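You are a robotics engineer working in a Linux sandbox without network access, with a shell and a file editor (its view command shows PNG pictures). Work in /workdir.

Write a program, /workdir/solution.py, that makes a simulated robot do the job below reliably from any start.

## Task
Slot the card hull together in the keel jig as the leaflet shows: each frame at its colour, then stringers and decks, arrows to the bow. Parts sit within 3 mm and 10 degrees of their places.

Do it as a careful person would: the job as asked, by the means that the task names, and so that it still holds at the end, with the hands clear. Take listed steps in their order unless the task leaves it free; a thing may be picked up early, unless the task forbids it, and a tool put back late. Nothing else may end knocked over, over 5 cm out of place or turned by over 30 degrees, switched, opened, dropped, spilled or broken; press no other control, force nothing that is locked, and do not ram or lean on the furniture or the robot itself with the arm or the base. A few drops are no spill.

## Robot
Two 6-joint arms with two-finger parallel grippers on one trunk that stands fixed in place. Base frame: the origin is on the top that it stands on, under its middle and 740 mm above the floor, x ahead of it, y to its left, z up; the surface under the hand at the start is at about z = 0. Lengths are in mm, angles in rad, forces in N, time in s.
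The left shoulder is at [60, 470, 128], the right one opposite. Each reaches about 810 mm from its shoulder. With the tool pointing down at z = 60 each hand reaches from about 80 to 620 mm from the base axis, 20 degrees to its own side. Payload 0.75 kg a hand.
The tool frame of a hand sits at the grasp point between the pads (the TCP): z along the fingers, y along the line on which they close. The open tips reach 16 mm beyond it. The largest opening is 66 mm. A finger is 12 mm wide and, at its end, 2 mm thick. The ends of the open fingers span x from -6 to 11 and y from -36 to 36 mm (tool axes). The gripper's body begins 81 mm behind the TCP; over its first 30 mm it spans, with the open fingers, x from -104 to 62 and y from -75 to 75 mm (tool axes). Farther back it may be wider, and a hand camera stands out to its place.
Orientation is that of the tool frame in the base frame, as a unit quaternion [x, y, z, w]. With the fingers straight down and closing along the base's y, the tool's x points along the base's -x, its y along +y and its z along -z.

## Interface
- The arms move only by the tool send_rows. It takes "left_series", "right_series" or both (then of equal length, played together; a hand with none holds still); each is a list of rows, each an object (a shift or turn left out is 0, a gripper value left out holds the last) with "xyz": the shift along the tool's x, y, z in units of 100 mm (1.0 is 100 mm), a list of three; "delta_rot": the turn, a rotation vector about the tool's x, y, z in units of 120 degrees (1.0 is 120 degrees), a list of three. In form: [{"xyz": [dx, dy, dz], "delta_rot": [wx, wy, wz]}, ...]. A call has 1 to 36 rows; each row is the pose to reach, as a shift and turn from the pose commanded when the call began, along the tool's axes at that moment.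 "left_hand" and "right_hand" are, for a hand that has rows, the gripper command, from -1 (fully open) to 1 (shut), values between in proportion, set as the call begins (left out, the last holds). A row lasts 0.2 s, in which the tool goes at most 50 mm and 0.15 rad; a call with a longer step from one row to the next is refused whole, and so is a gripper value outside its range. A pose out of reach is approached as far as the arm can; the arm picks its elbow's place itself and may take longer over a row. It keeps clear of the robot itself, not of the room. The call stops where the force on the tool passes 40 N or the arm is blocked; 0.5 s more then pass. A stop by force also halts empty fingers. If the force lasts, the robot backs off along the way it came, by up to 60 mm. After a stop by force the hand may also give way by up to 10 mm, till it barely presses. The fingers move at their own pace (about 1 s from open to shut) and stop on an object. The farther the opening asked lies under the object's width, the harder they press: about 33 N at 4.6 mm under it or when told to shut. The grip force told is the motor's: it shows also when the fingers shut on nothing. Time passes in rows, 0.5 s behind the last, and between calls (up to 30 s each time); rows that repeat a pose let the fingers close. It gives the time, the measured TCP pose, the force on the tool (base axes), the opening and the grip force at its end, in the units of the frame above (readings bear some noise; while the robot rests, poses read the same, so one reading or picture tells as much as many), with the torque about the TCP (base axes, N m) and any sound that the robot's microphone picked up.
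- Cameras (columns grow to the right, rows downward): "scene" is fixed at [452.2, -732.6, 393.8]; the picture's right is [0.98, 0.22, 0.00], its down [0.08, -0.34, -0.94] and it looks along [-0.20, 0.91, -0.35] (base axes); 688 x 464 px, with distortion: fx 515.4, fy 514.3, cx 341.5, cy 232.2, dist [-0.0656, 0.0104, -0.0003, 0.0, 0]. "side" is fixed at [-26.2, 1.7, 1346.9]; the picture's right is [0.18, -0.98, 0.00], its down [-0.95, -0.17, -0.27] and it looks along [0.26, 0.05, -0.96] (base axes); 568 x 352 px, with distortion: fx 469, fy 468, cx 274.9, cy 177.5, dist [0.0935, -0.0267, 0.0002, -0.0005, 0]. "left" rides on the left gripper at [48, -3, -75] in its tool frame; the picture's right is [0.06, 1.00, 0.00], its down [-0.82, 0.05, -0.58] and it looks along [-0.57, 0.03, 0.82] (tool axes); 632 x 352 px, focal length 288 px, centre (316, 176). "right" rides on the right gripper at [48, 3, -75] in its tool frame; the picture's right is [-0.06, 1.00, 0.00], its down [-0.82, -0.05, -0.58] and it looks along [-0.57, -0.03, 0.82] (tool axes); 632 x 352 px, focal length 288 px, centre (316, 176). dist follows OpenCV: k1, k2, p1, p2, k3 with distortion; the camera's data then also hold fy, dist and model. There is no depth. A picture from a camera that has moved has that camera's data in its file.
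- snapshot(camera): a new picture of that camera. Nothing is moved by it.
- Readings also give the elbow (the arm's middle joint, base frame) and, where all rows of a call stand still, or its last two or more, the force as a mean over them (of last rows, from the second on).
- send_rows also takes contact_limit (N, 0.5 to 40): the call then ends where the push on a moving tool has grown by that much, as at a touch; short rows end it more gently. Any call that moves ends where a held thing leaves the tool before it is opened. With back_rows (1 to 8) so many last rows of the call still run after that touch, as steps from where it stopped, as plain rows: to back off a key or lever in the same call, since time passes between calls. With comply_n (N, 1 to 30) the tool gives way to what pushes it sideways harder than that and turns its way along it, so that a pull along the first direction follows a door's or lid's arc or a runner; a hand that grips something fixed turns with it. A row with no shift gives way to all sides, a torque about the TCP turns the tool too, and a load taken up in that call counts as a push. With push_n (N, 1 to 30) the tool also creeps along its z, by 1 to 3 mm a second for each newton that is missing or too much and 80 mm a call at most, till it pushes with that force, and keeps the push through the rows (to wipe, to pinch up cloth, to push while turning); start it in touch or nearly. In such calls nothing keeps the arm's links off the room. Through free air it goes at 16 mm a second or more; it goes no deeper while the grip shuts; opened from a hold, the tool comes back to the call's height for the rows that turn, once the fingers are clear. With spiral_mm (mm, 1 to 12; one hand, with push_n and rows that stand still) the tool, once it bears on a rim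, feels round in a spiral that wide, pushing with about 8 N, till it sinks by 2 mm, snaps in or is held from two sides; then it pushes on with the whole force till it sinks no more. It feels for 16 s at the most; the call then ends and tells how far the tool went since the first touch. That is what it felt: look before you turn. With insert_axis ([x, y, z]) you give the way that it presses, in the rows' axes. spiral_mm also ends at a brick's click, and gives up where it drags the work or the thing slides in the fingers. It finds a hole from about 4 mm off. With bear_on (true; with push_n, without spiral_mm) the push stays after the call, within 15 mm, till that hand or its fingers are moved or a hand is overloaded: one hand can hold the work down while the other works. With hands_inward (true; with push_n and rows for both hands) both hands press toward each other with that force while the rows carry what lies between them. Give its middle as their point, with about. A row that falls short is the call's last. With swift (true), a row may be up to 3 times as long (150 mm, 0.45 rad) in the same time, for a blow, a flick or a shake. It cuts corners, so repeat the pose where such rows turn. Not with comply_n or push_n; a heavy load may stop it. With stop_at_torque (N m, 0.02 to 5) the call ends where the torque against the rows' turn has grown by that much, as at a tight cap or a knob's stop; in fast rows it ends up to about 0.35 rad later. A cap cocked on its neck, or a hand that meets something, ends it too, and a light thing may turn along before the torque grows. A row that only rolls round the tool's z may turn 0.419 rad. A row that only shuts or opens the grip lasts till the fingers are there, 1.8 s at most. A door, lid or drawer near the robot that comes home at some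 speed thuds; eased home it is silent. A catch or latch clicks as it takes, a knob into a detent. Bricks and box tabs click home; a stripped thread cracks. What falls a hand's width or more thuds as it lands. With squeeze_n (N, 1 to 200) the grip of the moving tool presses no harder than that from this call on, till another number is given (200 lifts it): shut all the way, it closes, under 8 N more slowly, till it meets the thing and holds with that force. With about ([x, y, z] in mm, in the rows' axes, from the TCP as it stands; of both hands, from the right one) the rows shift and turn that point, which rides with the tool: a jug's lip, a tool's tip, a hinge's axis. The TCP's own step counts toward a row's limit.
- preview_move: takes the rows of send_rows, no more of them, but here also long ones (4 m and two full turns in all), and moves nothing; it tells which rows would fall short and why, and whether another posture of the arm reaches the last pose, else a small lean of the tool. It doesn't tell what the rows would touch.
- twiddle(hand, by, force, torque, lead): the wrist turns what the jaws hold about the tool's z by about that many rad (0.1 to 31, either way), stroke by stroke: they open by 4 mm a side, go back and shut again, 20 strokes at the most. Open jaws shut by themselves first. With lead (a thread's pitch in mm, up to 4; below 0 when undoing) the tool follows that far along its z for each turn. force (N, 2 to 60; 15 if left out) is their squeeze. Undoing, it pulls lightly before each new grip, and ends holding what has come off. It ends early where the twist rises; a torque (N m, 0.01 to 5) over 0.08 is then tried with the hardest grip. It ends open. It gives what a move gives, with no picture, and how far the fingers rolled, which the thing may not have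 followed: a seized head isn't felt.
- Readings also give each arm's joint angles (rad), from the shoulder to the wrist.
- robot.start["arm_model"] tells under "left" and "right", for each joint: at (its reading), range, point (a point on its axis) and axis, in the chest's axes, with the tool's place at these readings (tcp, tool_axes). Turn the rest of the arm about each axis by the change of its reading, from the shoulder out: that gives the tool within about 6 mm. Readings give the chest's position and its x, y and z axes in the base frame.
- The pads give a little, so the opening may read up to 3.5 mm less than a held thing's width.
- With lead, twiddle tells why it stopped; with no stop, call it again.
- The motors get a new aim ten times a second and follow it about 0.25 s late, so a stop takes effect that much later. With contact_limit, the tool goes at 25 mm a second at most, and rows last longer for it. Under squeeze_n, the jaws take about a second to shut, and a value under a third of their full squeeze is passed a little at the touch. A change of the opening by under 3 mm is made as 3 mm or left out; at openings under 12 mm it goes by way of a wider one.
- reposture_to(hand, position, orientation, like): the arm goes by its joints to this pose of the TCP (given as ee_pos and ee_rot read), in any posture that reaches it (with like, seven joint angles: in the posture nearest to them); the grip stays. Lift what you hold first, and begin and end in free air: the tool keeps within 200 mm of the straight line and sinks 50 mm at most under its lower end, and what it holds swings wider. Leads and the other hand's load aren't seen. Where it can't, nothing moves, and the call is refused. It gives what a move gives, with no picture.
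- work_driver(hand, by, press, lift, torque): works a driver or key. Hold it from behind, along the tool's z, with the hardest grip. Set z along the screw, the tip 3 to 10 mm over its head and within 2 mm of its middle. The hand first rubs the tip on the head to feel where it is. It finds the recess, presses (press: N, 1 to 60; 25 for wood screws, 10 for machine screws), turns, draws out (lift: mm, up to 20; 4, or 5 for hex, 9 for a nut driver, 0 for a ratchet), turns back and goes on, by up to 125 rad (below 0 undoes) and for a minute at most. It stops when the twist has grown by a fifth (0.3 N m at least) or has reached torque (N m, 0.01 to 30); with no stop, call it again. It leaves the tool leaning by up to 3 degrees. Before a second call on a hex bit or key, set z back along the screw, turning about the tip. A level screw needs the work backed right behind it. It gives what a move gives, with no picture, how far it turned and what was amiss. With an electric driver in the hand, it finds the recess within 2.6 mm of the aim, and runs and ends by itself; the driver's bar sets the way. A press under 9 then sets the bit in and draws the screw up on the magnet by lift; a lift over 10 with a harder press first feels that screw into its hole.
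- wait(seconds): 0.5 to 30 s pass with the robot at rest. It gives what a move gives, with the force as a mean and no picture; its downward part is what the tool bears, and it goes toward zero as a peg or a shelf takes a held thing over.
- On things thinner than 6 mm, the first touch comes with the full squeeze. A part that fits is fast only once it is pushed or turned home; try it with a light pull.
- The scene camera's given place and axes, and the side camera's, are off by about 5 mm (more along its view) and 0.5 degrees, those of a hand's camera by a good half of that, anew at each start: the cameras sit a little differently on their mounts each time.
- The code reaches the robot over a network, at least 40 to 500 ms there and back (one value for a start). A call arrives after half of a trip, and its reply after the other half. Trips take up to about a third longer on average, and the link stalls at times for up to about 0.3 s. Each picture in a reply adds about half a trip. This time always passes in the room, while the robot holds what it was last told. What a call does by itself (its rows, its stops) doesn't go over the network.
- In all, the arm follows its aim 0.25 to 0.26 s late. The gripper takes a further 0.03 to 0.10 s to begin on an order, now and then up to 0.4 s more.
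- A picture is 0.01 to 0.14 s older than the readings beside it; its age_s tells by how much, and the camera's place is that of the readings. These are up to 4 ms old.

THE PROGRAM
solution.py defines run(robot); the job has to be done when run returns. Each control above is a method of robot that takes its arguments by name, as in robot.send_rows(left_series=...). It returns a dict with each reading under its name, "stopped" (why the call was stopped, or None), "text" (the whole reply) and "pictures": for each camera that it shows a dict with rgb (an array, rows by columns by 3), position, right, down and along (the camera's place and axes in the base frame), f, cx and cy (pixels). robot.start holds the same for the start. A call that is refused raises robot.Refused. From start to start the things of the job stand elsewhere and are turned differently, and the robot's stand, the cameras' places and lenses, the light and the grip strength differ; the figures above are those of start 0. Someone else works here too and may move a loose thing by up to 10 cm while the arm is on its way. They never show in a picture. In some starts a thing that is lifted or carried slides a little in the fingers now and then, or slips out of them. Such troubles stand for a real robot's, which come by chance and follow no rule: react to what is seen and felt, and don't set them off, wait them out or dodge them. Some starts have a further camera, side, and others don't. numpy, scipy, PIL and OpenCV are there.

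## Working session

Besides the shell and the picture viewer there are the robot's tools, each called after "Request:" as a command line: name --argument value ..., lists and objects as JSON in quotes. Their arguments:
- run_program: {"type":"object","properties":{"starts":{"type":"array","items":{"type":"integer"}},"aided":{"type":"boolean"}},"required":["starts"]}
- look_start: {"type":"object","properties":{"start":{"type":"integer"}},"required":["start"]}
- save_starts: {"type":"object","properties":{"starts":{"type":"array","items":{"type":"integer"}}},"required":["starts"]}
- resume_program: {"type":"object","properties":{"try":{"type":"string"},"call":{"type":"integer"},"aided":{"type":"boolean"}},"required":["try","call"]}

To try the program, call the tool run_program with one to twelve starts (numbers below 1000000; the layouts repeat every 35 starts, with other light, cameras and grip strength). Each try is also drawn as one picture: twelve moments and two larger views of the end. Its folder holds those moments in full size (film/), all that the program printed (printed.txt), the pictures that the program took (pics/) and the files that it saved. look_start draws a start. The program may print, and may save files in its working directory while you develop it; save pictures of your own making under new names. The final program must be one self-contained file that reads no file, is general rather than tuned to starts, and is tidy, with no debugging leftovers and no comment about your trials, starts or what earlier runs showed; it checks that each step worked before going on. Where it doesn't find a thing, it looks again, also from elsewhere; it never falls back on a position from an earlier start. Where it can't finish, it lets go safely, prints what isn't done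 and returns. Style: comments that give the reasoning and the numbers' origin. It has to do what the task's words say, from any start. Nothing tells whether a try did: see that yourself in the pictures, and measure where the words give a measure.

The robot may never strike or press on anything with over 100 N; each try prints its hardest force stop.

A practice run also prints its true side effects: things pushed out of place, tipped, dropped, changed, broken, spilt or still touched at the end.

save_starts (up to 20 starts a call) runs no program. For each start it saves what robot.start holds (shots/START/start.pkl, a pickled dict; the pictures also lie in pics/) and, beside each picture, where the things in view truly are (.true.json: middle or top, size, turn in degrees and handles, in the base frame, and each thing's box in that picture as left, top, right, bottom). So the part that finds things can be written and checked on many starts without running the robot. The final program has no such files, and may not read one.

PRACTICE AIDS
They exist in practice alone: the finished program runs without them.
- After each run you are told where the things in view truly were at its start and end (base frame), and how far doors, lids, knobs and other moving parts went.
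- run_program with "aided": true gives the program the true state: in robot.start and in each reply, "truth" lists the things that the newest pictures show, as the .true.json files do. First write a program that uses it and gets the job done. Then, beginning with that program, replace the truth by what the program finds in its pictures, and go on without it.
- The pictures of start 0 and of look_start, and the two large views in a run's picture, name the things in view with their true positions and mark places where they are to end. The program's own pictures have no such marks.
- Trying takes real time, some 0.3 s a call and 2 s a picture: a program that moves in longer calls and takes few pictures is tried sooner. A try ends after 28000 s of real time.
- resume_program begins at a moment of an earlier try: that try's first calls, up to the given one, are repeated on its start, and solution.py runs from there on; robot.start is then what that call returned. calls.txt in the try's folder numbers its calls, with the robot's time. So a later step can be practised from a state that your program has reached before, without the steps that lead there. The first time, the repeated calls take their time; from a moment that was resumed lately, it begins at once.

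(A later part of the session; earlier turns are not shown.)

```bash
cd /workdir; cat src/j_job.py
```

```text
# ---------------------------------------------------------------- the job

# Points to look down on, in the base frame, that between them show all of the table that the arms reach.
SURVEY = [(x, y * side) for side in (1, -1) for x, y in ((370, 330), (140, 260), (170, 60), (330, 480), (480, 200))]


def gap(part, goal):
    """How far the part's key points are beside those of a goal, and how far over them."""
    miss = carry(part.place, part.keys) - carry(goal, part.keys)
    return norm(miss[:, :2], axis=1).max(), miss[:, 2].max()


class Job(Rig):
    def __init__(self, robot):
        super().__init__(robot)
        self.keel = Keel(self.world)
        self.frames = [Frame(self.world, colour) for colour in FRAMES]
        self.stringers = [Stringer(self.world, 'far', 22), Stringer(self.world, 'near', -22)]
        self.decks = [Deck(self.world, name) for name in DECKS]
        self.parts = self.world.parts  # in the leaflet's order
        self.failures = []             # the poses of the tool at which an arm did not get on

    def seat(self, part, height=0.0):
        """Where a part belongs, or its way there at some height.

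        The keel comes in from the bow, where its raked stem has room: the stern stop leaves it only 0.6.
        """
        if part is self.keel:
            return shift(0, np.clip(height / 4, 0, 4), height) @ KEEL_SEAT
        return raised(self.keel.place @ part.seat, height)

    def seated(self, part, slack=0.0):
        """A part that has caught stands at least 4 too high; the pictures tell heights to about 0.5."""
        if part.anchor is None or self.keel.anchor is None:
            return False
        miss = carry(part.place, part.keys) - carry(self.seat(part), part.keys)
        beside = norm(miss[:, :2] / np.add(part.leeway, slack), axis=1)
        return beside.max() < 1 and miss[:, 2].max() < 1.8 + max(slack, 0)

    def ceiling(self):
        """The height for what is carried. On the way the arm sags by up to 7, and a slip adds up to 15."""
        return 25 + (KNOB_TOP if self.decks[0].holder is self.keel else HULL_TOP)

    def carried(self, hand, place, grasp):
        """The tool that holds a part by a grasp over a place, at the height for carrying."""
        return aloft(hand, place @ grasp, self.ceiling() - place[2, 3])

    def stations(self, hand, places, grasp):
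        """The poses of the tool in its work at some places: down there, just clear, and carrying."""
        for place in places:
            yield from (place @ grasp, raised(place @ grasp, 25))
            yield self.carried(hand, place, grasp)

    def nearest(self, point):
        return self.hands[bool(carry(inv(self.world.base()[0]), point)[1] < 0)]

    # ------------------------------------------------------------ finding things

    def begin(self):
        """Finds the cameras' mounts, the bench, and what stands in the rack and the rests."""
        world, pictures = self.world, {name: Picture(data) for name, data in self.robot.start['pictures'].items()}
        for hand in self.hands:
            hand.mount = mount_from_fingers(pictures[hand.name], hand.mount, hand.opening)
        self.keel.put(KEEL_REST, spread((0.3, 3, 0.1), (0.1, 1, 0.1)))
        shapes = [frame.shape for frame in self.frames]
        for frame, slot in zip(self.frames, RACK_SLOTS):  # as yet they only hide what is behind them
            frame.shape = Shape().screen(frame_shape('blue').corners).done()
            frame.put(slot, SNUG)
        world.see([(pictures['scene'], FixedCamera(world, pictures['scene']))], far=True)
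        views = [(pictures[hand.name], hand) for hand in self.hands]
        for height in (200, 280, None):
            colours = all([world.see([view], far=True) for view in views]) and rack_colours(world, views, self.frames)
            if colours or not height:
                break
            for hand in self.hands:
                self.stand_by(hand, np.array([0, 80 * hand.side, height - 120]), [-45 * hand.side])
            views = [self.view(hand) for hand in self.hands]
        for frame, shape in zip(self.frames, shapes):
            frame.shape, frame.anchor = shape, None
        if not colours:
            raise Trouble('the cameras do not make out the rack')
        for colour, frame in zip(FRAMES, self.frames):
            frame.put(RACK_SLOTS[colours.index(colour)], SNUG)
        for stringer, rest in zip(self.stringers, STRINGER_RESTS):
            stringer.hint = rest

    def make_out(self, view, part, middle=np.zeros(3), radius=np.inf):
        """Seeks a loose deck in a picture: its colour tells where, its outline and its arrow which way round."""
        lies, doubt = (FALLS, ASKEW) if part.rest is None else ([(part.rest, 0)], LOOSE)
        spots = [spot(self.world, *view, part, rest, lean, middle, radius) for rest, lean in lies]
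        spins = [part.spun(yaw) for yaw in (0, 180, 90, -90)] + [turn(z=180)]
        guesses = [(part.hint, doubt)] * (part.hint is not None)
        guesses += [(place @ spin, doubt) for place, score in spots if score > 0.15 for spin in spins]
        # A deck taken for another, or the wrong way round, has up to half of its edges borne out.
        if self.world.seek([view], part, guesses, least=0.6, enough=1):
            self.heed_arrow([view], part)
            return True
        place, score = max(spots, key=lambda found: found[1])
        part.hint = place if score > 0.45 else part.hint
        return False

    def heed_arrow(self, views, part):
        """Turns a deck's model round if its arrow shows at the other end, and tells if it did.

        The middle deck's outline is the same both ways to within 1 mm.
        """
        if part not in self.decks:
            return False
        ahead, behind = ([c for view in views if (c := arrow_contrast(self.world, view, part, yaw)) is not None]
                         for yaw in (0, 180))
        if max(behind, default=0) < max(0.3, 2 * max(ahead, default=0)):
            return False
        part.put(part.own() @ part.spun(180), spread(0.5, 0.5))
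        return True

    def inspect(self, part):
        """Looks closely where a deck was last made out, and takes its pose if it is there or near by."""
        for height in (220, 300, 220):
            if part.anchor is not None:
                part.lose()
            middle = part.hint[:3, 3]
            hand = self.nearest(middle)
            self.overlook(hand, middle, height)
            # Someone may have moved it by 100 mm; a deck's own half-length comes on top.
            found = self.make_out(self.look(hand), part, middle, 170)
            if found and height == 220 and norm(part.place[:2, 3] - middle[:2]) < 50:
                return True
        if part.anchor is None:
            part.hint = None
        return found

    def locate(self, part):
        """Finds a loose deck: where it was last made out, else all over the table, from two heights."""
        if part.anchor is not None:
            part.lose()
        base, last = self.world.base()[0], part.hint
        points = [carry(base, (x, y, 0)) for x, y in SURVEY]
        if last is not None:
            if self.inspect(part):
                return
            points.sort(key=lambda point: norm(point - last[:3, 3]))
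        for height, point in itertools.product((340, 260), points):
            hand = self.nearest(point)
            self.overlook(hand, point, height)
            view = self.look(hand)
            for deck in self.decks:
                if deck.anchor is None:
                    self.make_out(view, deck)
            if (part.anchor is not None or part.hint is not None) and self.inspect(part):
                return
        raise Trouble(f'the {part.name} is nowhere to be seen')

    def retrace(self, part):
        """Finds a part that stands on edge: where it last was, came from or belongs, from either side."""
        places = [place for place in (part.hint, part.source, self.seat(part)) if place is not None]
        for place, hand in itertools.product(places, self.hands):
            guesses = [(place @ shift(*by), spread((1.5, 1.5, 0.3), 0.7)) for by in part.strays]
            guesses.append((place, spread(4, 3)))
            if attempt_to(self.stand_by, hand, place[:3, 3], part.facings):
                if self.world.seek([self.look(hand)], part, guesses, enough=0.7):
                    return
        raise Trouble(f'the {part.name} stands nowhere that it could')

    def watch(self, hand, part, clear=True):
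        """Finds a held part with both cameras at once. It may have slid in the fingers at any time.

        clear tells that it is over the hull: down in there, the frames' edges pass for a stringer's ends.
        """
        slid = [(part.own() @ shift(y=by), part.sliding(3)) for by in part.slides if clear]
        if not self.seek_at_hull(hand, part, part.slips() + slid, about=part.pinch, enough=0.7 if slid else 0.55):
            raise Trouble(f'the cameras do not make out the {part.name} in the hand')

    def seek_at_hull(self, hand, part, guesses, **how):
        """Finds a part, and the hull with it: that rolls by a degree or two in the jig, and its parts in it."""
        views = [self.view(self.other(hand)), self.view(hand)]
        if part is self.keel:
            return self.world.seek(views, part, guesses, **how)
        self.keel.loosen(spread((0.1, 0.2, 0.03), (0.01, 0.5, 0.02)))
        for rider in self.parts:
            if rider.holder is self.keel:
                rider.loosen(spread(0.05, 0.2))
        found = self.world.seek(views, part, guesses, also=[self.keel], **how)
        if found and part.hand is None:
            self.heed_arrow(views, part)
        return found

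    # ------------------------------------------------------------ planning

    def plan(self, part, places, grasps):
        """The hand and the grasp that best suit all the places, and how well: 2 at best, 0 if none does."""
        options = []
        for hand, (grasp, merit) in itertools.product(self.hands, grasps):
            room = ease(hand, self.stations(hand, places, grasp))
            merit = room + merit if room else 0.0
            for place, (arm, tool) in itertools.product(places, self.failures):
                if arm is hand and norm(difference(tool, place @ grasp) / spread(20, 15)) < 1:
                    merit /= 2
            options.append((merit, hand, grasp))
        return max(options, key=lambda option: option[0])

    def choose(self, part):
        """The hand and the grasp for a part, and the shelf if it is clearly better to hand it over."""
        merit, *choice = *self.plan(part, [part.place, self.seat(part)], part.grips), None
        if merit < 1.55 and part.shelves():
            handy = sorted([*part.grips, *part.spare_grips], key=lambda one: -self.plan(part, [part.place], [one])[0])
            for shelf in part.shelves():
                first, hand, grasp = self.plan(part, [part.place, shelf], handy[:20])
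                second = self.plan(part, [shelf, self.seat(part)], part.grips)[0] if 0.85 * first > merit else 0
                if 0.85 * min(first, second) > merit:
                    merit, choice = 0.85 * min(first, second), (hand, grasp, shelf)
        if not merit:
            raise Trouble(f'no arm reaches the {part.name} and its place')
        return choice

    def clear_the_way(self, hand, part, grasp, places, anyway=False):
        """Has the other hand watch the last of some places, from where it is clear of this hand's work there."""
        other, taken = self.other(hand), []
        for tool in self.stations(hand, places, grasp):
            q = hand.joints(tool)
            taken += [balls(hand, tool, hand.q if q is None else q), balls_of(part, tool @ inv(grasp))]
        if anyway or clearance(other, other.tool, other.q, taken) < 30:
            # Only its ends tell where a long part is lengthwise, so the nearer one must show well.
            end = max(carry(places[-1], part.keys), key=lambda point: point[1] * other.side)
            self.stand_by(other, 0.2 * places[-1][:3, 3] + 0.8 * end + (0, 0, 30), part.facings, taken)

    # ------------------------------------------------------------ handling

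    def bring(self, hand, part, goal, **how):
        self.go(hand, goal @ inv(part.own()), **how)

    def confirm(self, hand, part, slack):
        """Makes sure with the hand's own camera that a part is still where it was."""
        views, guesses = [self.view(hand)], [(part.own(), part.standing(by)) for by in (slack, 3 * slack)]
        least = 0.42 if part in self.decks else 0.3  # seen edge-on between shadows, true edges are missed too
        if not self.world.shows(*views[0], part):  # the next look, from closer by, will tell
            self.world.see(views)
        elif not self.world.seek(views, part, guesses, least=least):
            part.lose()
            raise Trouble(f'the {part.name} is not where it was')
        elif self.heed_arrow(views, part):
            raise Trouble(f'the {part.name} lies the other way round')

    def reach_down(self, hand, part, grasp, height, **how):
        try:
            self.go(hand, raised(part.place @ grasp, height), **how)
        except Trouble:
            self.failures.append((hand, part.place @ grasp))
            raise

    def pick(self, hand, part, grasp):
        part.across = int(np.abs(grasp[:3, 1]).argmax())
        height = max(self.ceiling() - carry(part.place @ grasp, TIP)[2], 40)
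        self.travel(hand, aloft(hand, part.place @ grasp, height), opening=66)
        self.confirm(hand, part, 3)
        self.reach_down(hand, part, grasp, 25, step=12, opening=max(part.widths.values()) + part.gape)
        self.confirm(hand, part, 1)
        self.reach_down(hand, part, grasp, 0, step=8)
        self.look(hand)
        if min(self.world.supports(part), default=1) < 0.25:
            part.lose()
            raise Trouble(f'the {part.name} is not between the fingers')
        for _ in range(3):
            miss = inv(part.place @ grasp) @ hand.tool
            if abs(miss[1, 3]) < 1.2 and norm(miss[:3, 3]) < 2:
                break
            self.reach_down(hand, part, grasp, 0, step=4)
        aside = part.way_out()
        part.source, part.grasp, held = aside @ part.place, grasp, inv(hand.tool) @ part.place
        self.jaws(hand, 0, part.squeeze)
        if not self.holds(hand, part):
            part.lose()
            raise Trouble(f'the fingers did not close on the {part.name}')
        if hand.opening < part.width + 1:  # the pads have set it square; in their plane it stays as it was
            normal = held[:3, part.across] * np.sign(held[1, part.across])
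            held = shift(*TIP) @ pose(rotation(np.cross(normal, (0, 1, 0)))) @ shift(*-TIP) @ held
        held[1, 3] -= carry(held @ grasp, TIP)[1]
        part.holder = hand
        part.put(held, part.sliding(0.5), carry(inv(held), TIP))
        lifted = raised(hand.tool, 23)  # over the knobs of loose decks, and still under the foot's 32
        self.go(hand, lifted, aside @ lifted, step=8, free=False)
        self.rise(hand)
        if part in self.decks:  # the other parts show their own hand's camera only an edge
            self.world.seek([self.view(hand)], part, part.slips(), about=part.pinch, least=0.55, enough=0.6)
            self.rise(hand)

    @staticmethod
    def holds(hand, part):
        """The pads give, so the opening reads about 1.3 under the width; empty fingers read 0."""
        return part.width - 3 < hand.opening < part.span + 2

    def rise(self, hand):
        """Takes a hand up till it and its load are over all that is on the bench."""
        lowest = min([carry(hand.tool, TIP)[2] - 10]
                     + [carry(part.place, part.shape.corners)[:, 2].min() for part in hand.loads])
        if lowest < self.ceiling() - 5:
            self.go(hand, aloft(hand, hand.tool, self.ceiling() - lowest), step=14)

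    def feel_in(self, hand, part, height, sway):
        """Takes a caught part off its edge and brings it down again with the wrist rocking by some mm."""
        caught = gap(part, self.seat(part))[1]
        reach = np.degrees(sway / 240)  # the part is 240 from the wrist
        goals = [self.seat(part, caught + 2) @ inv(part.own())]
        for k in range(28):
            # It bears on with 4 mm at most. Three rates that don't divide each other visit all offsets.
            goal = self.seat(part, max(height, caught + max(1 - k / 2, -4))) @ inv(part.own())
            x, y, roll = reach * min(1, (k + 4) / 18) * np.sin(np.multiply((0.55, 0.8, 1.3), k))
            goals.append(rocked(goal, x, y, roll))
        self.go(hand, *goals, goal, free=False)

    def lower(self, hand, part, height, sway, aim):
        """Takes a held part down the line of its seat, and tells if it got to that height over it."""
        for caught in (False, True) if sway else (False,):
            if caught:
                self.feel_in(hand, part, height, sway)
            self.bring(hand, part, aim @ self.seat(part, height), step=4, free=False)
            # In free air the arm ends within 2 of its goal.
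            if gap(part, self.seat(part))[1] < max(height + 3.5, 1.8):
                return True
        return False

    def descend(self, hand, part, sway, aim):
        """Lines a held part up 5 over whatever it meets first, and takes it down as far as it goes."""
        self.bring(hand, part, aim @ self.seat(part, part.entry + 5), step=6, free=False)
        self.watch(hand, part)
        over = aim @ self.seat(part, part.entry + 5)
        if gap(part, over)[0] > 1.5:
            self.bring(hand, part, over, step=4)
        # The arm gives 1 mm to 2 N. So no step ends more than 7 beyond a throat, nor 2 beyond the seat.
        for height in [throat - 7 for throat in part.throats] + [-2]:
            if not self.lower(hand, part, height, sway, aim):
                break

    def set_in(self, hand, part):
        aim = np.eye(4)
        for sway in part.sways:
            if gap(part, self.seat(part))[1] < 3.5:  # it is in its slots, and only has to settle there
                self.bring(hand, part, aim @ self.seat(part, -1.5), step=4, free=False)
            else:
                self.descend(hand, part, sway, aim)
            self.watch(hand, part, clear=False)
            if self.seated(part, slack=-0.6):
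                return
            if not sway:  # about half of a miss comes again on the same way
                miss = np.mean(carry(part.place, part.keys) - carry(self.seat(part), part.keys), 0)
                aim = shift(*np.clip(aim[:2, 3] - miss[:2] / 2, (-1.2, -2), (1.2, 2)))
        if not self.seated(part):
            raise Trouble(f'the {part.name} does not go in')

    def let_go(self, hand, part, onto=None):
        part.pass_to(onto, spread(1, 1.5))
        self.jaws(hand, hand.opening + 13)
        self.go(hand, raised(hand.tool, 15), step=8)
        self.rise(hand)
        if not self.seek_at_hull(hand, part, [(part.own(), spread(slack, slack)) for slack in (1, 3)]):
            raise Trouble(f'the {part.name} is not where it was let go')

    def set_down(self, hand, part, place):
        """Sets a part down on a flat place or in a rest. Their cheeks are 18 high at most and guide it."""
        self.bring(hand, part, raised(place, 23), step=12)
        attempt_to(self.watch, hand, part)
        self.bring(hand, part, raised(place, 20), step=4)
        self.bring(hand, part, raised(place, -1.5), step=4, free=False)
        if gap(part, place)[1] > 4:
            raise Trouble(f'the {part.name} does not come to rest')
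        part.rest = place[2, 3]
        self.let_go(hand, part)

    def fit_in(self, part):
        """Takes a part from wherever it is to its seat, or as far as a shelf."""
        if part.hand is None:
            if part in self.decks and part.holder is None:
                self.locate(part)
            elif part.anchor is None:
                self.retrace(part)
            if self.seated(part):  # it has slipped into its place
                return part.pass_to(self.holder_of(part), spread(0.5, 0.5))
            hand, grasp, part.shelf = self.choose(part)
            self.clear_the_way(hand, part, grasp, [part.place, self.bound_for(part)])
            self.pick(hand, part, grasp)
        hand, grasp, goal = part.hand, inv(part.own()), self.bound_for(part)
        self.travel(hand, self.carried(hand, goal, grasp))
        self.clear_the_way(hand, part, grasp, [goal], anyway=True)
        if part.shelf is None:
            self.watch(hand, part)
            self.set_in(hand, part)
            self.let_go(hand, part, self.holder_of(part))
        else:
            self.set_down(hand, part, goal)

    def holder_of(self, part):
        """What a part goes with once it is seated."""
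        return None if part is self.keel else self.keel

    def bound_for(self, part):
        return self.seat(part) if part.shelf is None else part.shelf

    def recover(self, part):
        """Notes if the part is lost, and takes the hands up."""
        if part.hand and not self.holds(part.hand, part):
            part.lose()
            part.rest = None
        for hand in self.hands:
            if hand.shut and part.holder is not hand:
                self.jaws(hand, hand.opening + 13)
            self.rise(hand)

    def put_back(self, part):
        """Sets a part that is still held down where it was taken from."""
        hand, grasp = part.hand, inv(part.own())
        self.failures.append((hand, self.bound_for(part) @ grasp))
        self.rise(hand)
        attempt_to(self.clear_the_way, hand, part, grasp, [part.place, part.source], anyway=True)
        if not ease(hand, self.stations(hand, [part.source], grasp)):  # it has turned too far in the fingers
            return self.release(part)
        self.travel(hand, self.carried(hand, part.source, grasp))
        self.set_down(hand, part, part.source)

    def release(self, part):
        """Takes the hand back to where it took a part, and opens it. A part that has slid gives way as it lands."""
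        hand, tool = part.hand, part.source @ part.grasp
        self.rise(hand)
        self.travel(hand, aloft(hand, tool, hand.tool[2, 3] - tool[2, 3]))
        attempt_to(self.go, hand, raised(tool, 25), raised(tool, 2), step=6, free=False)
        part.lose()
        part.hint = part.source
        self.jaws(hand, hand.opening + 13)
        self.rise(hand)

    def see_to(self, part):
        """Goes on till a part is in its seat. After two failures with one grasp it is taken anew."""
        failed = False
        for _ in range(10):
            if part.hand is None and self.seated(part):
                return
            again, failed = failed and part.hand, not attempt_to(self.fit_in, part)
            if failed:
                attempt_to(self.recover, part)
                if again and part.hand and not attempt_to(self.put_back, part):
                    attempt_to(self.recover, part)
        if part.hand or not self.seated(part):
            raise Trouble(f'the {part.name} cannot be put in its place')

    def review(self, parts):
        """Looks at some parts from both ends of the hull, as setting in one may have pushed another."""
        for hand in self.hands:
            self.stand_by(hand, carry(self.keel.place, (0, 100 * hand.side - 30, 60)), [-30 * hand.side])
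        views = [self.view(hand) for hand in self.hands]
        for part in parts:  # in its slots a part can only turn a little, or rise
            guesses = [(part.own(), doubt) for doubt in (spread(0.7, 2), spread((0.7, 0.7, 5), 3))]
            if any(self.world.shows(*view, part) for view in views):
                if not self.world.seek(views, part, guesses, enough=0.5, also=[self.keel]):
                    print(f'The {part.name} does not show well in the hull.')

    def astray(self, parts):
        """Those that are clearly not in place: the review sees them from farther off than the work did."""
        return [part for part in parts if part.hand or not self.seated(part, slack=0.7)]

    def build(self):
        self.begin()
        for part in [self.keel] + self.frames:
            self.see_to(part)
        # A stringer that is drawn back may take frames along, so its review takes them in too.
        for stage, beside in ((self.stringers, self.frames), (self.decks, [])):
            for _ in range(4):
                for part in self.astray(stage):
                    self.see_to(part)
                attempt_to(self.review, stage + beside)
                if not self.astray(stage):
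                    break

    def finish(self):
        """Empties and clears the hands, whatever came before, and tells how the job stands."""
        for part, step in itertools.product(self.parts, (self.put_back, self.put_back, self.release)):
            if part.hand:
                attempt_to(step, part)
        for step, hand in itertools.product((self.rise, self.withdraw), self.hands):
            if not hand.loads:  # the fingers open on the way
                attempt_to(step, hand)
        missing = ', '.join(part.name for part in self.astray(self.parts))
        print(f'Not in place: {missing}.' if missing else 'The hull is built.')


def attempt_to(step, *arguments, **options):
    """Tells if a step worked, and prints why if it didn't."""
    try:
        step(*arguments, **options)
    except Trouble as trouble:
        print(f'A step failed: {trouble}.')
        return False
    return True


def run(robot):
    job = Job(robot)
    attempt_to(job.build)
    job.finish()
```

```bash
cd /workdir; cat src/a_head.py src/e_hand.py
```

```text
"""Slots the card hull together in the keel jig.

The slots are 0.6 mm wider than the card, while the hands lie millimetres and degrees from where
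they are read. So nothing is done by readings alone. Models of the bench and the parts are laid over
the hand cameras' pictures, edge on edge, and one Kalman filter keeps what that tells about the arms
and the parts. While one hand sets a part in, the other watches from the side.

Lengths are in mm and angles in rad unless degrees are named. Poses are 4 x 4 matrices. The bench
frame has its origin on the table under the middle of the frame rack, y to the bow and z up.
"""
import itertools

import cv2
import numpy as np
from numpy.linalg import inv, norm, solve
from scipy.optimize import linear_sum_assignment
from scipy.spatial import ConvexHull
from scipy.spatial.transform import Rotation


# ---------------------------------------------------------------- poses

UP = np.array([0.0, 0.0, 1.0])
DOWN = np.diag([-1.0, 1.0, -1.0])  # the tool with its fingers straight down


def skew(v):
    return np.array([[0, -v[2], v[1]], [v[2], 0, -v[0]], [-v[1], v[0], 0]], float)


def rotation(vector):
    return cv2.Rodrigues(np.asarray(vector, float))[0]


def rotation_vector(matrix):
    q = quaternion(matrix)
    return q[:3] * 2 * np.arctan2(norm(q[:3]), q[3]) / max(norm(q[:3]), 1e-12)


def quaternion(m):
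    """[x, y, z, w] with w >= 0, taken from the best conditioned row of the outer product."""
    trace = m[0, 0] + m[1, 1] + m[2, 2]
    outer = np.empty((4, 4))
    outer[:3, :3] = m + m.T + (1 - trace) * np.eye(3)
    outer[3] = outer[:, 3] = m[2, 1] - m[1, 2], m[0, 2] - m[2, 0], m[1, 0] - m[0, 1], 1 + trace
    q = outer[outer.diagonal().argmax()]
    return q / norm(q) * (1 if q[3] >= 0 else -1)


def from_quaternion(q):
    q = np.asarray(q, float) / norm(q)
    s = skew(q[:3])
    return np.eye(3) + 2 * q[3] * s + 2 * s @ s


def pose(turn=np.eye(3), at=(0, 0, 0)):
    m = np.eye(4)
    m[:3, :3], m[:3, 3] = turn, at
    return m


def shift(x=0.0, y=0.0, z=0.0):
    return pose(at=(x, y, z))


def turn(x=0.0, y=0.0, z=0.0):
    """The pose that turns by a rotation vector given in degrees."""
    return pose(rotation(np.radians([x, y, z])))


def nudge(twist):
    """The pose that shifts by twist[:3] and turns by twist[3:]."""
    return pose(rotation(twist[3:]), twist[:3])


def difference(a, b):
    """The shift and turn that lead from pose a to pose b, in the axes that both are given in."""
    return np.r_[b[:3, 3] - a[:3, 3], rotation_vector(b[:3, :3] @ a[:3, :3].T)]


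def adjoint(m):
    """Carries a twist from the axes of pose m to the axes that m is given in."""
    a = np.zeros((6, 6))
    a[:3, :3] = a[3:, 3:] = m[:3, :3]
    a[:3, 3:] = skew(m[:3, 3]) @ m[:3, :3]
    return a


def carry(m, points):
    return np.asarray(points) @ m[:3, :3].T + m[:3, 3]


def heading(m):
    """The turn of a pose about the vertical, in degrees; a lean does not count."""
    return np.degrees(np.arctan2(m[1, 0] - m[0, 1], m[0, 0] + m[1, 1]))


def spread(shifts, degrees):
    """Standard deviations of a pose: along x, y, z and about x, y, z."""
    return np.r_[np.broadcast_to(shifts, 3), np.radians(np.broadcast_to(degrees, 3))]


# ---------------------------------------------------------------- the arms

JOINTS = [0, 1, 3, 4, 5, 6]  # the third of the seven readings is no joint
WRIST = 200.0                # from the wrist's axes to the TCP
WANDER = spread(1.5, 0.4)    # what the joints' zero errors leave unexplained of a hand's pose


class Chain:
    """An arm's joints, from the robot's own description of them."""

    def __init__(self, model, chest):
        self.zero, self.limits = np.array(model['at'])[JOINTS], np.array(model['range'])[JOINTS]
        self.points = carry(chest, np.array(model['point'])[JOINTS])
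        axes = np.array(model['axis'])[JOINTS] @ chest[:3, :3].T
        self.axes = axes / norm(axes, axis=1, keepdims=True)
        self.tool = chest @ pose(from_quaternion(quaternion(np.array(model['tool_axes']).T)), model['tcp'])

    def forward(self, q):
        """The tool's pose, and the joints' places and axes."""
        m, places, axes = np.eye(4), [], []
        for point, axis, angle in zip(self.points, self.axes, q - self.zero):
            places.append(m[:3, :3] @ point + m[:3, 3])
            axes.append(m[:3, :3] @ axis)
            r = rotation(axis * angle)
            m = m @ pose(r, point - r @ point)
        return m @ self.tool, np.array(places), np.array(axes)

    def inverse(self, goal, q):
        """The joints for a pose, on from those given; None if it is out of reach."""
        for _ in range(25):
            now, places, axes = self.forward(q)
            miss = difference(now, goal)
            if norm(miss[:3]) < 0.02 and norm(miss[3:]) < 1e-4:
                return q
            step = solve(np.vstack([np.cross(axes, now[:3, 3] - places).T, axes.T]) + 1e-9 * np.eye(6), miss)
            q = q + step * min(1, 0.5 / np.abs(step).max())
            if q[2] < self.limits[2, 0]:
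                break
        return None

    def reach(self, goal):
        """The joints for a pose, with the elbow up and the wrist unwound; None if it is out of reach."""
        q, wrist = self.zero.copy(), carry(goal, (0, 0, -WRIST)) - self.points[0]
        now = self.tool[:3, 3] - self.points[0]
        q[0] += np.arctan2(np.cross(now, wrist) @ self.axes[0], now[:2] @ wrist[:2])
        tool, _, axes = self.forward(q)
        q[5] += np.radians(heading(goal @ inv(tool))) * np.sign(axes[5, 2])
        q = self.inverse(goal, q)
        return None if q is None else (q + np.pi) % (2 * np.pi) - np.pi

    def play(self, q):
        """The middle and the half-width of the band in which friction holds each joint off its command.

        Measured by moving the joints to and fro. The shoulder's band grows with the lever it carries.
        """
        tool, places, axes = self.forward(q)
        lever = -np.cross(axes[1], tool[:3, 3] - places[1])[2]
        return (np.array([0, 0.053 * (lever - 70), 7.3, 0, 0, 0]) / 1000,
                np.array([2.3, 6 + 0.028 * lever, 8.5, 3.1, 4.4, 2.8]) / 1000)

    def room(self, q):
        """How far the nearest joint is from its stop, or the wrist or the elbow from being nearly straight."""
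        return min(np.min(q - self.limits[:, 0]), np.min(self.limits[:, 1] - q), q[4] - 0.15, q[2] - 0.15)


def mount_from_fingers(picture, mount, opening):
    """The camera's pose in the tool frame, from the outline of the open fingers against the bench."""
    lines = [np.linspace(a, b, 4 + int(norm(np.subtract(a, b)) / 2.5)) + (0, opening / 2, 0) for a, b in FINGER_EDGES]
    lines += [line[::-1] * (1, -1, 1) for line in lines]

    def outline(camera):
        pixels = [picture.pixels(carry(inv(camera), line)) for line in lines]
        runs = [(u[-1] - u[0]) / norm(u[-1] - u[0]) for u in pixels]
        normals = [np.tile((-run[1], run[0]), (len(u), 1)) for run, u in zip(runs, pixels)]
        return carry(inv(camera), np.vstack(lines)), np.vstack(pixels), np.vstack(normals)

    # First a grid of shifts, four times as wide as the mounts scatter: it gets brighter across the outline.
    light = cv2.GaussianBlur(np.log(picture.smooth.max(2) + 15), (0, 0), 1.5)
    slope = np.dstack([cv2.Sobel(light, -1, 1, 0), cv2.Sobel(light, -1, 0, 1)]) / 8
    points, _, normals = outline(mount)
    shifts = np.array(list(itertools.product(np.linspace(-8, 8, 23), np.linspace(-8, 8, 23), np.linspace(-14, 14, 21))))
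    marks = np.tanh(np.sum(sample(slope, picture.pixels(points - shifts[:, None])) * normals, 2) / 0.08).mean(1)
    error = np.r_[shifts[marks.argmax()], 0, 0, 0]
    known = np.diag(spread((2, 2, 4), 0.2) ** -2)
    for width in (3, 2, 1.5, 1, 0.8, 0.8):
        points, pixels, normals = outline(mount @ nudge(error))
        miss, firm = match(*picture.steps(pixels, normals, np.tile((2.0, 0, 0), (len(pixels), 1)), 5), width)
        rows = -picture.slopes(points, normals)
        error += solve(rows.T * firm @ rows + known, rows.T @ (firm * miss) - known @ error)
    return mount @ nudge(error)


class Hand:
    """One arm: where it truly is, by its readings and the filter, and what it was last told."""

    def __init__(self, world, name, start):
        self.world, self.name, self.side = world, name, 1 if name == 'left' else -1
        chest = pose(from_quaternion(quaternion(np.array(start['chest axes']).T)), start['chest position'])
        self.chain = Chain(start['arm_model'][name], chest)
        self.zeros = world.reserve(np.full(6, 0.04))  # they turn the tool by the task's 2 to 6 degrees
        self.wander = world.reserve(WANDER)
        self.fingers, self.gripper = [finger_shape(side) for side in (-1, 1)], gripper_shape()
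        self.sent = self.seen_at = self.cache = None
        self.shut = False       # whether the fingers were last told to shut
        self.lag = np.zeros(6)  # what the joints trail by, beyond what play() expects
        self.take(start)
        self.mount = self.told_mount = inv(self.read) @ Picture(start['pictures'][name]).read

    def take(self, reply):
        self.read = pose(from_quaternion(reply[self.name + '_ee_rot']), reply[self.name + '_ee_pos'])
        self.opening = reply[self.name + '_opening']
        # The joint readings come in steps of 1.5 mrad; the pose is read more finely.
        coarse = np.array(reply[self.name + '_joint angles'])[JOINTS]
        fine = self.chain.inverse(self.read, coarse)
        self.q = coarse if fine is None else fine

    def take_picture(self, picture):
        """The joints creep after a move, so the picture's own pose is newer than the last readings."""
        self.read = picture.read @ inv(self.told_mount)
        fine = self.chain.inverse(self.read, self.q)
        self.q = self.q if fine is None else fine

    def age(self):
        """Lets the filter know how far the arm has moved since it last took part in a picture."""
        if self.seen_at is not None:
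            gone = difference(self.seen_at, self.read)
            gone = np.hypot(norm(gone[:3]), 150 * norm(gone[3:]))
            self.world.forget(self.wander, WANDER, min(0.995, np.exp(-0.5 * (gone / 120) ** 2)))
        self.seen_at = self.read

    def locate(self):
        """The tool's pose on the bench, and its slopes."""
        x = self.world.x
        key = np.r_[self.q, x[self.world.index], x[self.zeros], x[self.wander], len(x)].tobytes()
        if self.cache is None or self.cache[0] != key:
            base, slopes = self.world.base()
            tool, places, axes = self.chain.forward(self.q + x[self.zeros])
            tool = base @ tool @ nudge(x[self.wander])
            slopes[:, self.zeros] = adjoint(base) @ np.vstack([np.cross(places, axes).T, axes.T])
            slopes[:, self.wander] = adjoint(tool)
            self.cache = key, tool, slopes
        return self.cache[1], self.cache[2].copy()

    @property
    def tool(self):
        return self.locate()[0]

    @property
    def foot(self):
        """Where the arm's first axis stands on the bench."""
        return carry(self.world.base()[0], self.chain.points[0])

    @property
    def loads(self):
        """The part that it holds, if any."""
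        return [part for part in self.world.parts if part.holder is self]

    def camera(self):
        tool, slopes = self.locate()
        return tool @ self.mount, slopes

    def joints(self, tool, near=None):
        """What the joints must read for the tool to be truly there on the bench; None if they can't."""
        x = self.world.x
        goal = inv(self.world.base()[0]) @ tool @ inv(nudge(x[self.wander]))
        q = self.chain.reach(goal) if near is None else self.chain.inverse(goal, near + x[self.zeros])
        return None if q is None else q - x[self.zeros]

    def commands(self, path):
        """The poses to command so that the joints, trailing as they do, pass through those of the path.

        A joint that is to move is led by the edge of its band. One that is to stay gets the middle.
        """
        poses, way = [], np.zeros(6)
        for before, q in zip([self.q] + path, path):
            way = np.clip(way + (q - before) / 0.001, -1, 1)
            middle, half = self.chain.play(q)
            poses.append(self.chain.forward(q - middle - self.lag + way * half)[0])
        return poses, np.abs(way) == 1

    def screens(self, whole):
        fingers = [(shape, self.tool @ shift(y=side * self.opening / 2)) for shape, side in zip(self.fingers, (-1, 1))]
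        return fingers + [(self.gripper, self.tool)] * whole
```

```bash
cd /workdir; cat src/f_room.py src/g_rig.py
```

```text
# ---------------------------------------------------------------- room to move

# Balls (x, y, z, radius) that hold the fingers, the body with its camera and bracket, and the wrist.
BALLS = np.array([(0, 0, -25, 45), (0, 42, -100, 42), (0, -42, -100, 42), (-70, 0, -105, 45), (45, 0, -90, 35),
                  (0, 0, -150, 45), (0, 0, -WRIST, 45)], float)
BODY = np.array(list(itertools.product((-104, -20, 62), (-75, 0, 75), (-81,))), float)  # its underside, as in the task
HULL_TOP = 74.0  # the keel's tabs in the jig
KNOB_TOP = 85.0  # the knobs of the seated decks: nothing on the bench is higher
WALL = 558.0     # the wall along the bench's left end, where the table meets it in the pictures
FOOT = 105.0     # measured with a deck's corner: this far from its axis, an arm's foot stops what rises past 32


def between(a, b, step=22.0, rounds=0):
    """Poses from a (left out) straight to b; rounds adds whole turns about the vertical."""
    yaw = heading(b @ inv(a)) + 360 * rounds
    lean = rotation_vector((turn(z=-yaw) @ b @ inv(a))[:3, :3])
    count = int(np.ceil(max(norm(b[:3, 3] - a[:3, 3]) / step, np.hypot(np.radians(yaw), norm(lean)) / 0.1, 1)))
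    return [pose(turn(z=yaw * t)[:3, :3] @ rotation(lean * t) @ a[:3, :3], a[:3, 3] + (b - a)[:3, 3] * t)
            for t in np.arange(1, count + 1) / count]


def raised(m, by):
    return shift(z=by) @ m


def rocked(tool, x, y, roll):
    """The tool turned about its wrist and rolled about itself, in degrees: the big joints stay."""
    wrist = carry(tool, (0, 0, -WRIST))
    return shift(*wrist) @ turn(x, y) @ shift(*-wrist) @ tool @ turn(z=roll)


def balls(hand, tool, q):
    """The whole arm as balls on the bench."""
    _, shoulder, elbow = carry(hand.world.base()[0], hand.chain.forward(q)[1][:3])
    links = np.vstack([np.linspace(shoulder, elbow, 5), np.linspace(elbow, carry(tool, (0, 0, -WRIST)), 6)[1:-1]])
    return np.vstack([np.c_[carry(tool, BALLS[:, :3]), BALLS[:, 3]], np.c_[links, np.full(len(links), 45)]])


def balls_of(part, place):
    """A part as a row of balls along its y."""
    low, high = part.shape.corners.min(0), part.shape.corners.max(0)
    middles = np.linspace(low, high, 9) * (0, 1, 0) + (low + high) / 2 * (1, 0, 1)
    return np.c_[carry(place, middles), np.full(9, np.hypot(*(high - low)[::2]) / 2)]


def apart(a, b):
    return np.min(norm(a[:, None, :3] - b[:, :3], axis=2) - a[:, None, 3] - b[:, 3])


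def off_wall(balls):
    return np.min(WALL - balls[:, 1] - balls[:, 3])


def off_foot(hand, points):
    return norm((points - hand.foot)[:, :2], axis=1).min() - FOOT


def over_hull(points, spare):
    """Which points are over or under the hull, with some mm to spare. It is 92 by 420 and tapers to the bow."""
    x, y = (points[:, :2] - KEEL_SEAT[:2, 3]).T
    return (np.abs(x) < np.minimum(46, (250 - y) / 4) + spare) & (np.abs(y) < 210 + spare)


def aloft(hand, tool, by):
    """The tool raised. Where that would swing the elbow back to the wall, it goes away from the foot too."""
    out = (tool[:3, 3] - hand.foot) * (1, 1, 0)
    for slant in (0, 0.4, 0.8, 1.2):
        high = shift(*by * (UP + slant * out / norm(out))) @ tool
        # Farther out than 350 the upper arm leans forward.
        if norm(out) > 350 or (q := hand.joints(high)) is None or off_wall(balls(hand, high, q)) > 45:
            break
    return high


def clearance(hand, tool, q, others=()):
    """The least gap from an arm to the bench's things, the wall, the mast, its own foot and other balls."""
    own, body = balls(hand, tool, q), carry(tool, BODY)
    # Beside the hull the hands only come low over cheeks, 24 high at most.
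    under = np.where(over_hull(body, 25), HULL_TOP, 24)
    # The leaflet stands from x = 160 and leans back by 30 degrees; it is 400 wide.
    leaflet = np.maximum((own[:, :3] - (160, 0, 0)) @ (-0.866, 0, 0.5), np.abs(own[:, 1]) - 200) - own[:, 3]
    gaps = [np.min(body[:, 2] - under) + 10, leaflet.min() + 10, off_wall(own)]
    # The robot's own guard, asked by previews, keeps the body's two wings 30 farther off the foot than the rest.
    foot = np.where((BALLS[:, 1] != 0) & (own[:len(BALLS), 2] < 200), 85, 55)
    for axis, radius in ((hand.world.base()[0][:2, 3], 25), (hand.foot[:2], foot)):
        gaps.append(np.min(norm(own[:len(BALLS), :2] - axis, axis=1) - BALLS[:, 3] - radius))
    return min(gaps + [apart(own, other) for other in others])


def ease(hand, tools, others=()):
    """How well an arm can take all these poses: 1 is ample, 0 not at all."""
    room = air = bend = 1.0
    for tool in tools:
        q = hand.joints(tool)
        if q is None:
            return 0.0
        # 0.36 rad to the stops and 55 mm of air are all that is of use; a fifth or so is the least.
        room = min(room, hand.chain.room(q) / 0.3 - 0.2)
        air = min(air, (clearance(hand, tool, q, others) - 15) / 40)
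        # The straighter the elbow, the more force its friction reads as: under 0.8 rad, up to the 40 N stop.
        bend = min(bend, (q[2] - 0.3) / 0.6)
        if min(room, air, bend) < 0.05:
            return 0.0
    return np.sqrt(room * air) * bend**2


def trace(hand, tools, q):
    """The joints along some poses, on from q; None if the arm can't follow them."""
    path = []
    for tool in tools:
        q = hand.joints(tool, q)
        if q is None or hand.chain.room(q) < 0:
            return None
        path.append(q)
    return path


def route(hand, goal, others):
    """A joint path at height to the goal: straight if that is clear, else by a point on the arm's own side."""
    start, end = hand.tool, hand.joints(goal)
    if end is None:
        return None
    need = min(15, clearance(hand, start, hand.q, others) - 3, clearance(hand, goal, end, others) - 3)
    loads = [carry(part.own(), part.shape.corners) for part in hand.loads]
    height = max(start[2, 3], goal[2, 3])
    stops = [carry(hand.world.base()[0], (x, y * hand.side, height + z))
             for z in (0, 60) for x, y in ((260, 180), (320, 260), (240, 80), (300, 380))]
    for stop, rounds in itertools.product([None] + stops, (0, 1, -1)):
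        tools = between(start, goal, rounds=rounds)
        if stop is not None:
            half = pose(tools[len(tools) // 2][:3, :3], stop)
            tools = between(start, half) + between(half, goal)
        path = trace(hand, tools, hand.q)
        if path and all(clearance(hand, tool, q, others) >= need for tool, q in zip(tools, path)):
            if all(off_foot(hand, carry(tool, load)) > 3 for tool in tools for load in loads):
                return path
    return None


def grip(point, facing, lean):
    """The tool with its tips at a point, its camera looking along facing and its fingers leaning that way."""
    axes = (turn(z=facing) @ turn(y=-lean))[:3, :3] @ DOWN
    return pose(axes, point - axes @ TIP)


def gaze(hand, point, facing, distance, height):
    """The tool with its camera at that distance and height from a point, which shows over the fingers."""
    lean = np.degrees(np.arctan2(distance, height)) - 28  # the camera looks 35 degrees off the fingers
    axes = grip(np.zeros(3), facing, lean)[:3, :3]
    return pose(axes, point + carry(turn(z=facing), (-distance, 0, height)) - axes @ hand.mount[:3, 3])


# ---------------------------------------------------------------- the robot

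class Trouble(Exception):
    """A step didn't work."""


class Rig:
    """The robot's calls, with the world kept up to date."""

    def __init__(self, robot):
        self.robot, self.world = robot, World()
        self.hands = self.world.hands = [Hand(self.world, name, robot.start) for name in ('left', 'right')]

    def other(self, hand):
        return self.hands[hand is self.hands[0]]

    def rest_of(self, hand):
        """The other arm and its load, as something to keep clear of."""
        other = self.other(hand)
        return [balls(other, other.tool, other.q)] + [balls_of(part, part.place) for part in other.loads]

    def call(self, control, **arguments):
        try:
            reply = getattr(self.robot, control)(**arguments)
        except self.robot.Refused as refusal:
            raise Trouble(f'the robot refused a call: {refusal}') from refusal
        for hand in self.hands:
            hand.take(reply)
        return reply

    def anchor(self, hand):
        """Rows count from the commanded pose, which isn't read. This sets it without moving the hand."""
        aim = hand.commands([hand.q])[0][0]
        try:
            self.call('reposture_to', hand=hand.name, position=aim[:3, 3].tolist(),
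                      orientation=quaternion(aim[:3, :3]).tolist(), like=np.insert(hand.q, 2, 0).tolist())
        except Trouble:
            aim = hand.read
        hand.sent = aim

    def follow(self, hand, path, opening=None, squeeze=200, step=35.0, free=True):
        """Takes the joints along a path. free tells that the hand touches nothing on the way.

        A joint that turns back has its command jump across its band. Done in one row, that would make it
        overshoot by up to 7 mm, so the jump is spread over rows that are little longer than the path's.
        """
        if hand.sent is None:
            self.anchor(hand)
        aims, led = hand.commands(path)
        aims = [m for a, b in zip([hand.sent] + aims, aims) for m in between(a, b, 1.3 * step)]
        jaws = {}
        if opening is not None:
            hand.shut = opening == 0
            jaws = {hand.name + '_hand': float(np.clip(1 - opening / 33, -1, 1)), 'squeeze_n': squeeze}
        for first in range(0, len(aims), 36):
            steps = [inv(hand.sent) @ aim for aim in aims[first:first + 36]]
            rows = [dict(xyz=(m[:3, 3] / 100).tolist(),
                         delta_rot=(np.degrees(rotation_vector(m[:3, :3])) / 120).tolist()) for m in steps]
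            reply = self.call('send_rows', **{hand.name + '_series': rows}, **jaws)
            if reply['stopped'] or 'out of reach' in reply['text']:
                hand.sent = None
                raise Trouble(f'the {hand.name} arm stopped: {reply["stopped"] or "out of reach"}')
            hand.sent = hand.sent @ steps[-1]
        if free:  # each call has a scatter of its own, so only a fifth of a miss is put down to the joints
            hand.lag += 0.2 * led * np.clip(hand.q - path[-1], -0.01, 0.01)

    def go(self, hand, *goals, step=22.0, **how):
        """Moves straight from goal to goal."""
        tools = [m for a, b in zip((hand.tool,) + goals, goals) for m in between(a, b, step)]
        path = trace(hand, tools, hand.q)
        if path is None:
            raise Trouble(f'the {hand.name} arm does not reach')
        self.follow(hand, path + path[-1:], step=step, **how)

    def travel(self, hand, goal, **how):
        path = route(hand, goal, self.rest_of(hand))
        if path is None:
            raise Trouble(f'the {hand.name} arm finds no way')
        self.follow(hand, path + path[-1:], **how)

    def jaws(self, hand, opening, squeeze=200):
        """Opens or shuts the fingers, which take up to 1.4 s, while the arm stays."""
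        self.follow(hand, [hand.q] * 6, opening, squeeze, free=False)

    def view(self, hand):
        picture = Picture(self.robot.snapshot(camera=hand.name)['pictures'][hand.name])
        hand.take_picture(picture)
        for each in self.hands:
            each.age()
        return picture, hand

    def look(self, hand):
        """Takes a picture with a hand's camera into the filter."""
        view = self.view(hand)
        if not self.world.see([view]):
            raise Trouble(f'the {hand.name} camera does not make out the bench')
        return view

    def take_stand(self, hand, stands, others=()):
        """Takes an empty hand to the first of some poses that suits the arm and is clear of the others."""
        others = self.rest_of(hand) + list(others)
        for least, tool in itertools.product((0.75, 0.4, 0.15), stands):
            if tool[2, 3] > KNOB_TOP + 28 and ease(hand, [tool], others) > least:
                if path := route(hand, tool, self.rest_of(hand)):
                    return self.follow(hand, path, 66)
        raise Trouble(f'the {hand.name} arm finds no place to look from')

    def stand_by(self, hand, point, facings, others=()):
        """Has a hand watch a point from the side, from as near as may be to one of the facings."""
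        views = sorted(itertools.product(facings, (0, 20, -20, 40, -40), (190, 230, 280, 340, 420), (120, 170)),
                       key=lambda view: abs(view[1]) / 90 + view[2] / 300 + view[3] / 600)
        self.take_stand(hand, [gaze(hand, point, facing + off, *rest) for facing, off, *rest in views], others)

    def overlook(self, hand, point, height, facings=range(-180, 180, 45)):
        """Has a hand look down on a point. It turns as little as it can."""
        now = heading(hand.tool @ pose(DOWN))
        stands = [gaze(hand, point, facing, height * slant, height) for slant in (0.35, 0.7, 0, 1.1)
                  for facing in sorted(facings, key=lambda facing: abs((facing - now + 180) % 360 - 180))]
        if min(apart(balls(hand, stands[0], hand.q), other) for other in self.rest_of(hand)) < 60:
            self.withdraw(self.other(hand))
        self.take_stand(hand, stands)

    def withdraw(self, hand):
        """Takes an empty hand up and to its own side."""
        point = carry(self.world.base()[0], (260, 300 * hand.side, 200))
        self.take_stand(hand, [grip(point, facing * hand.side, 0) for facing in (-45, 0, -90)])
```

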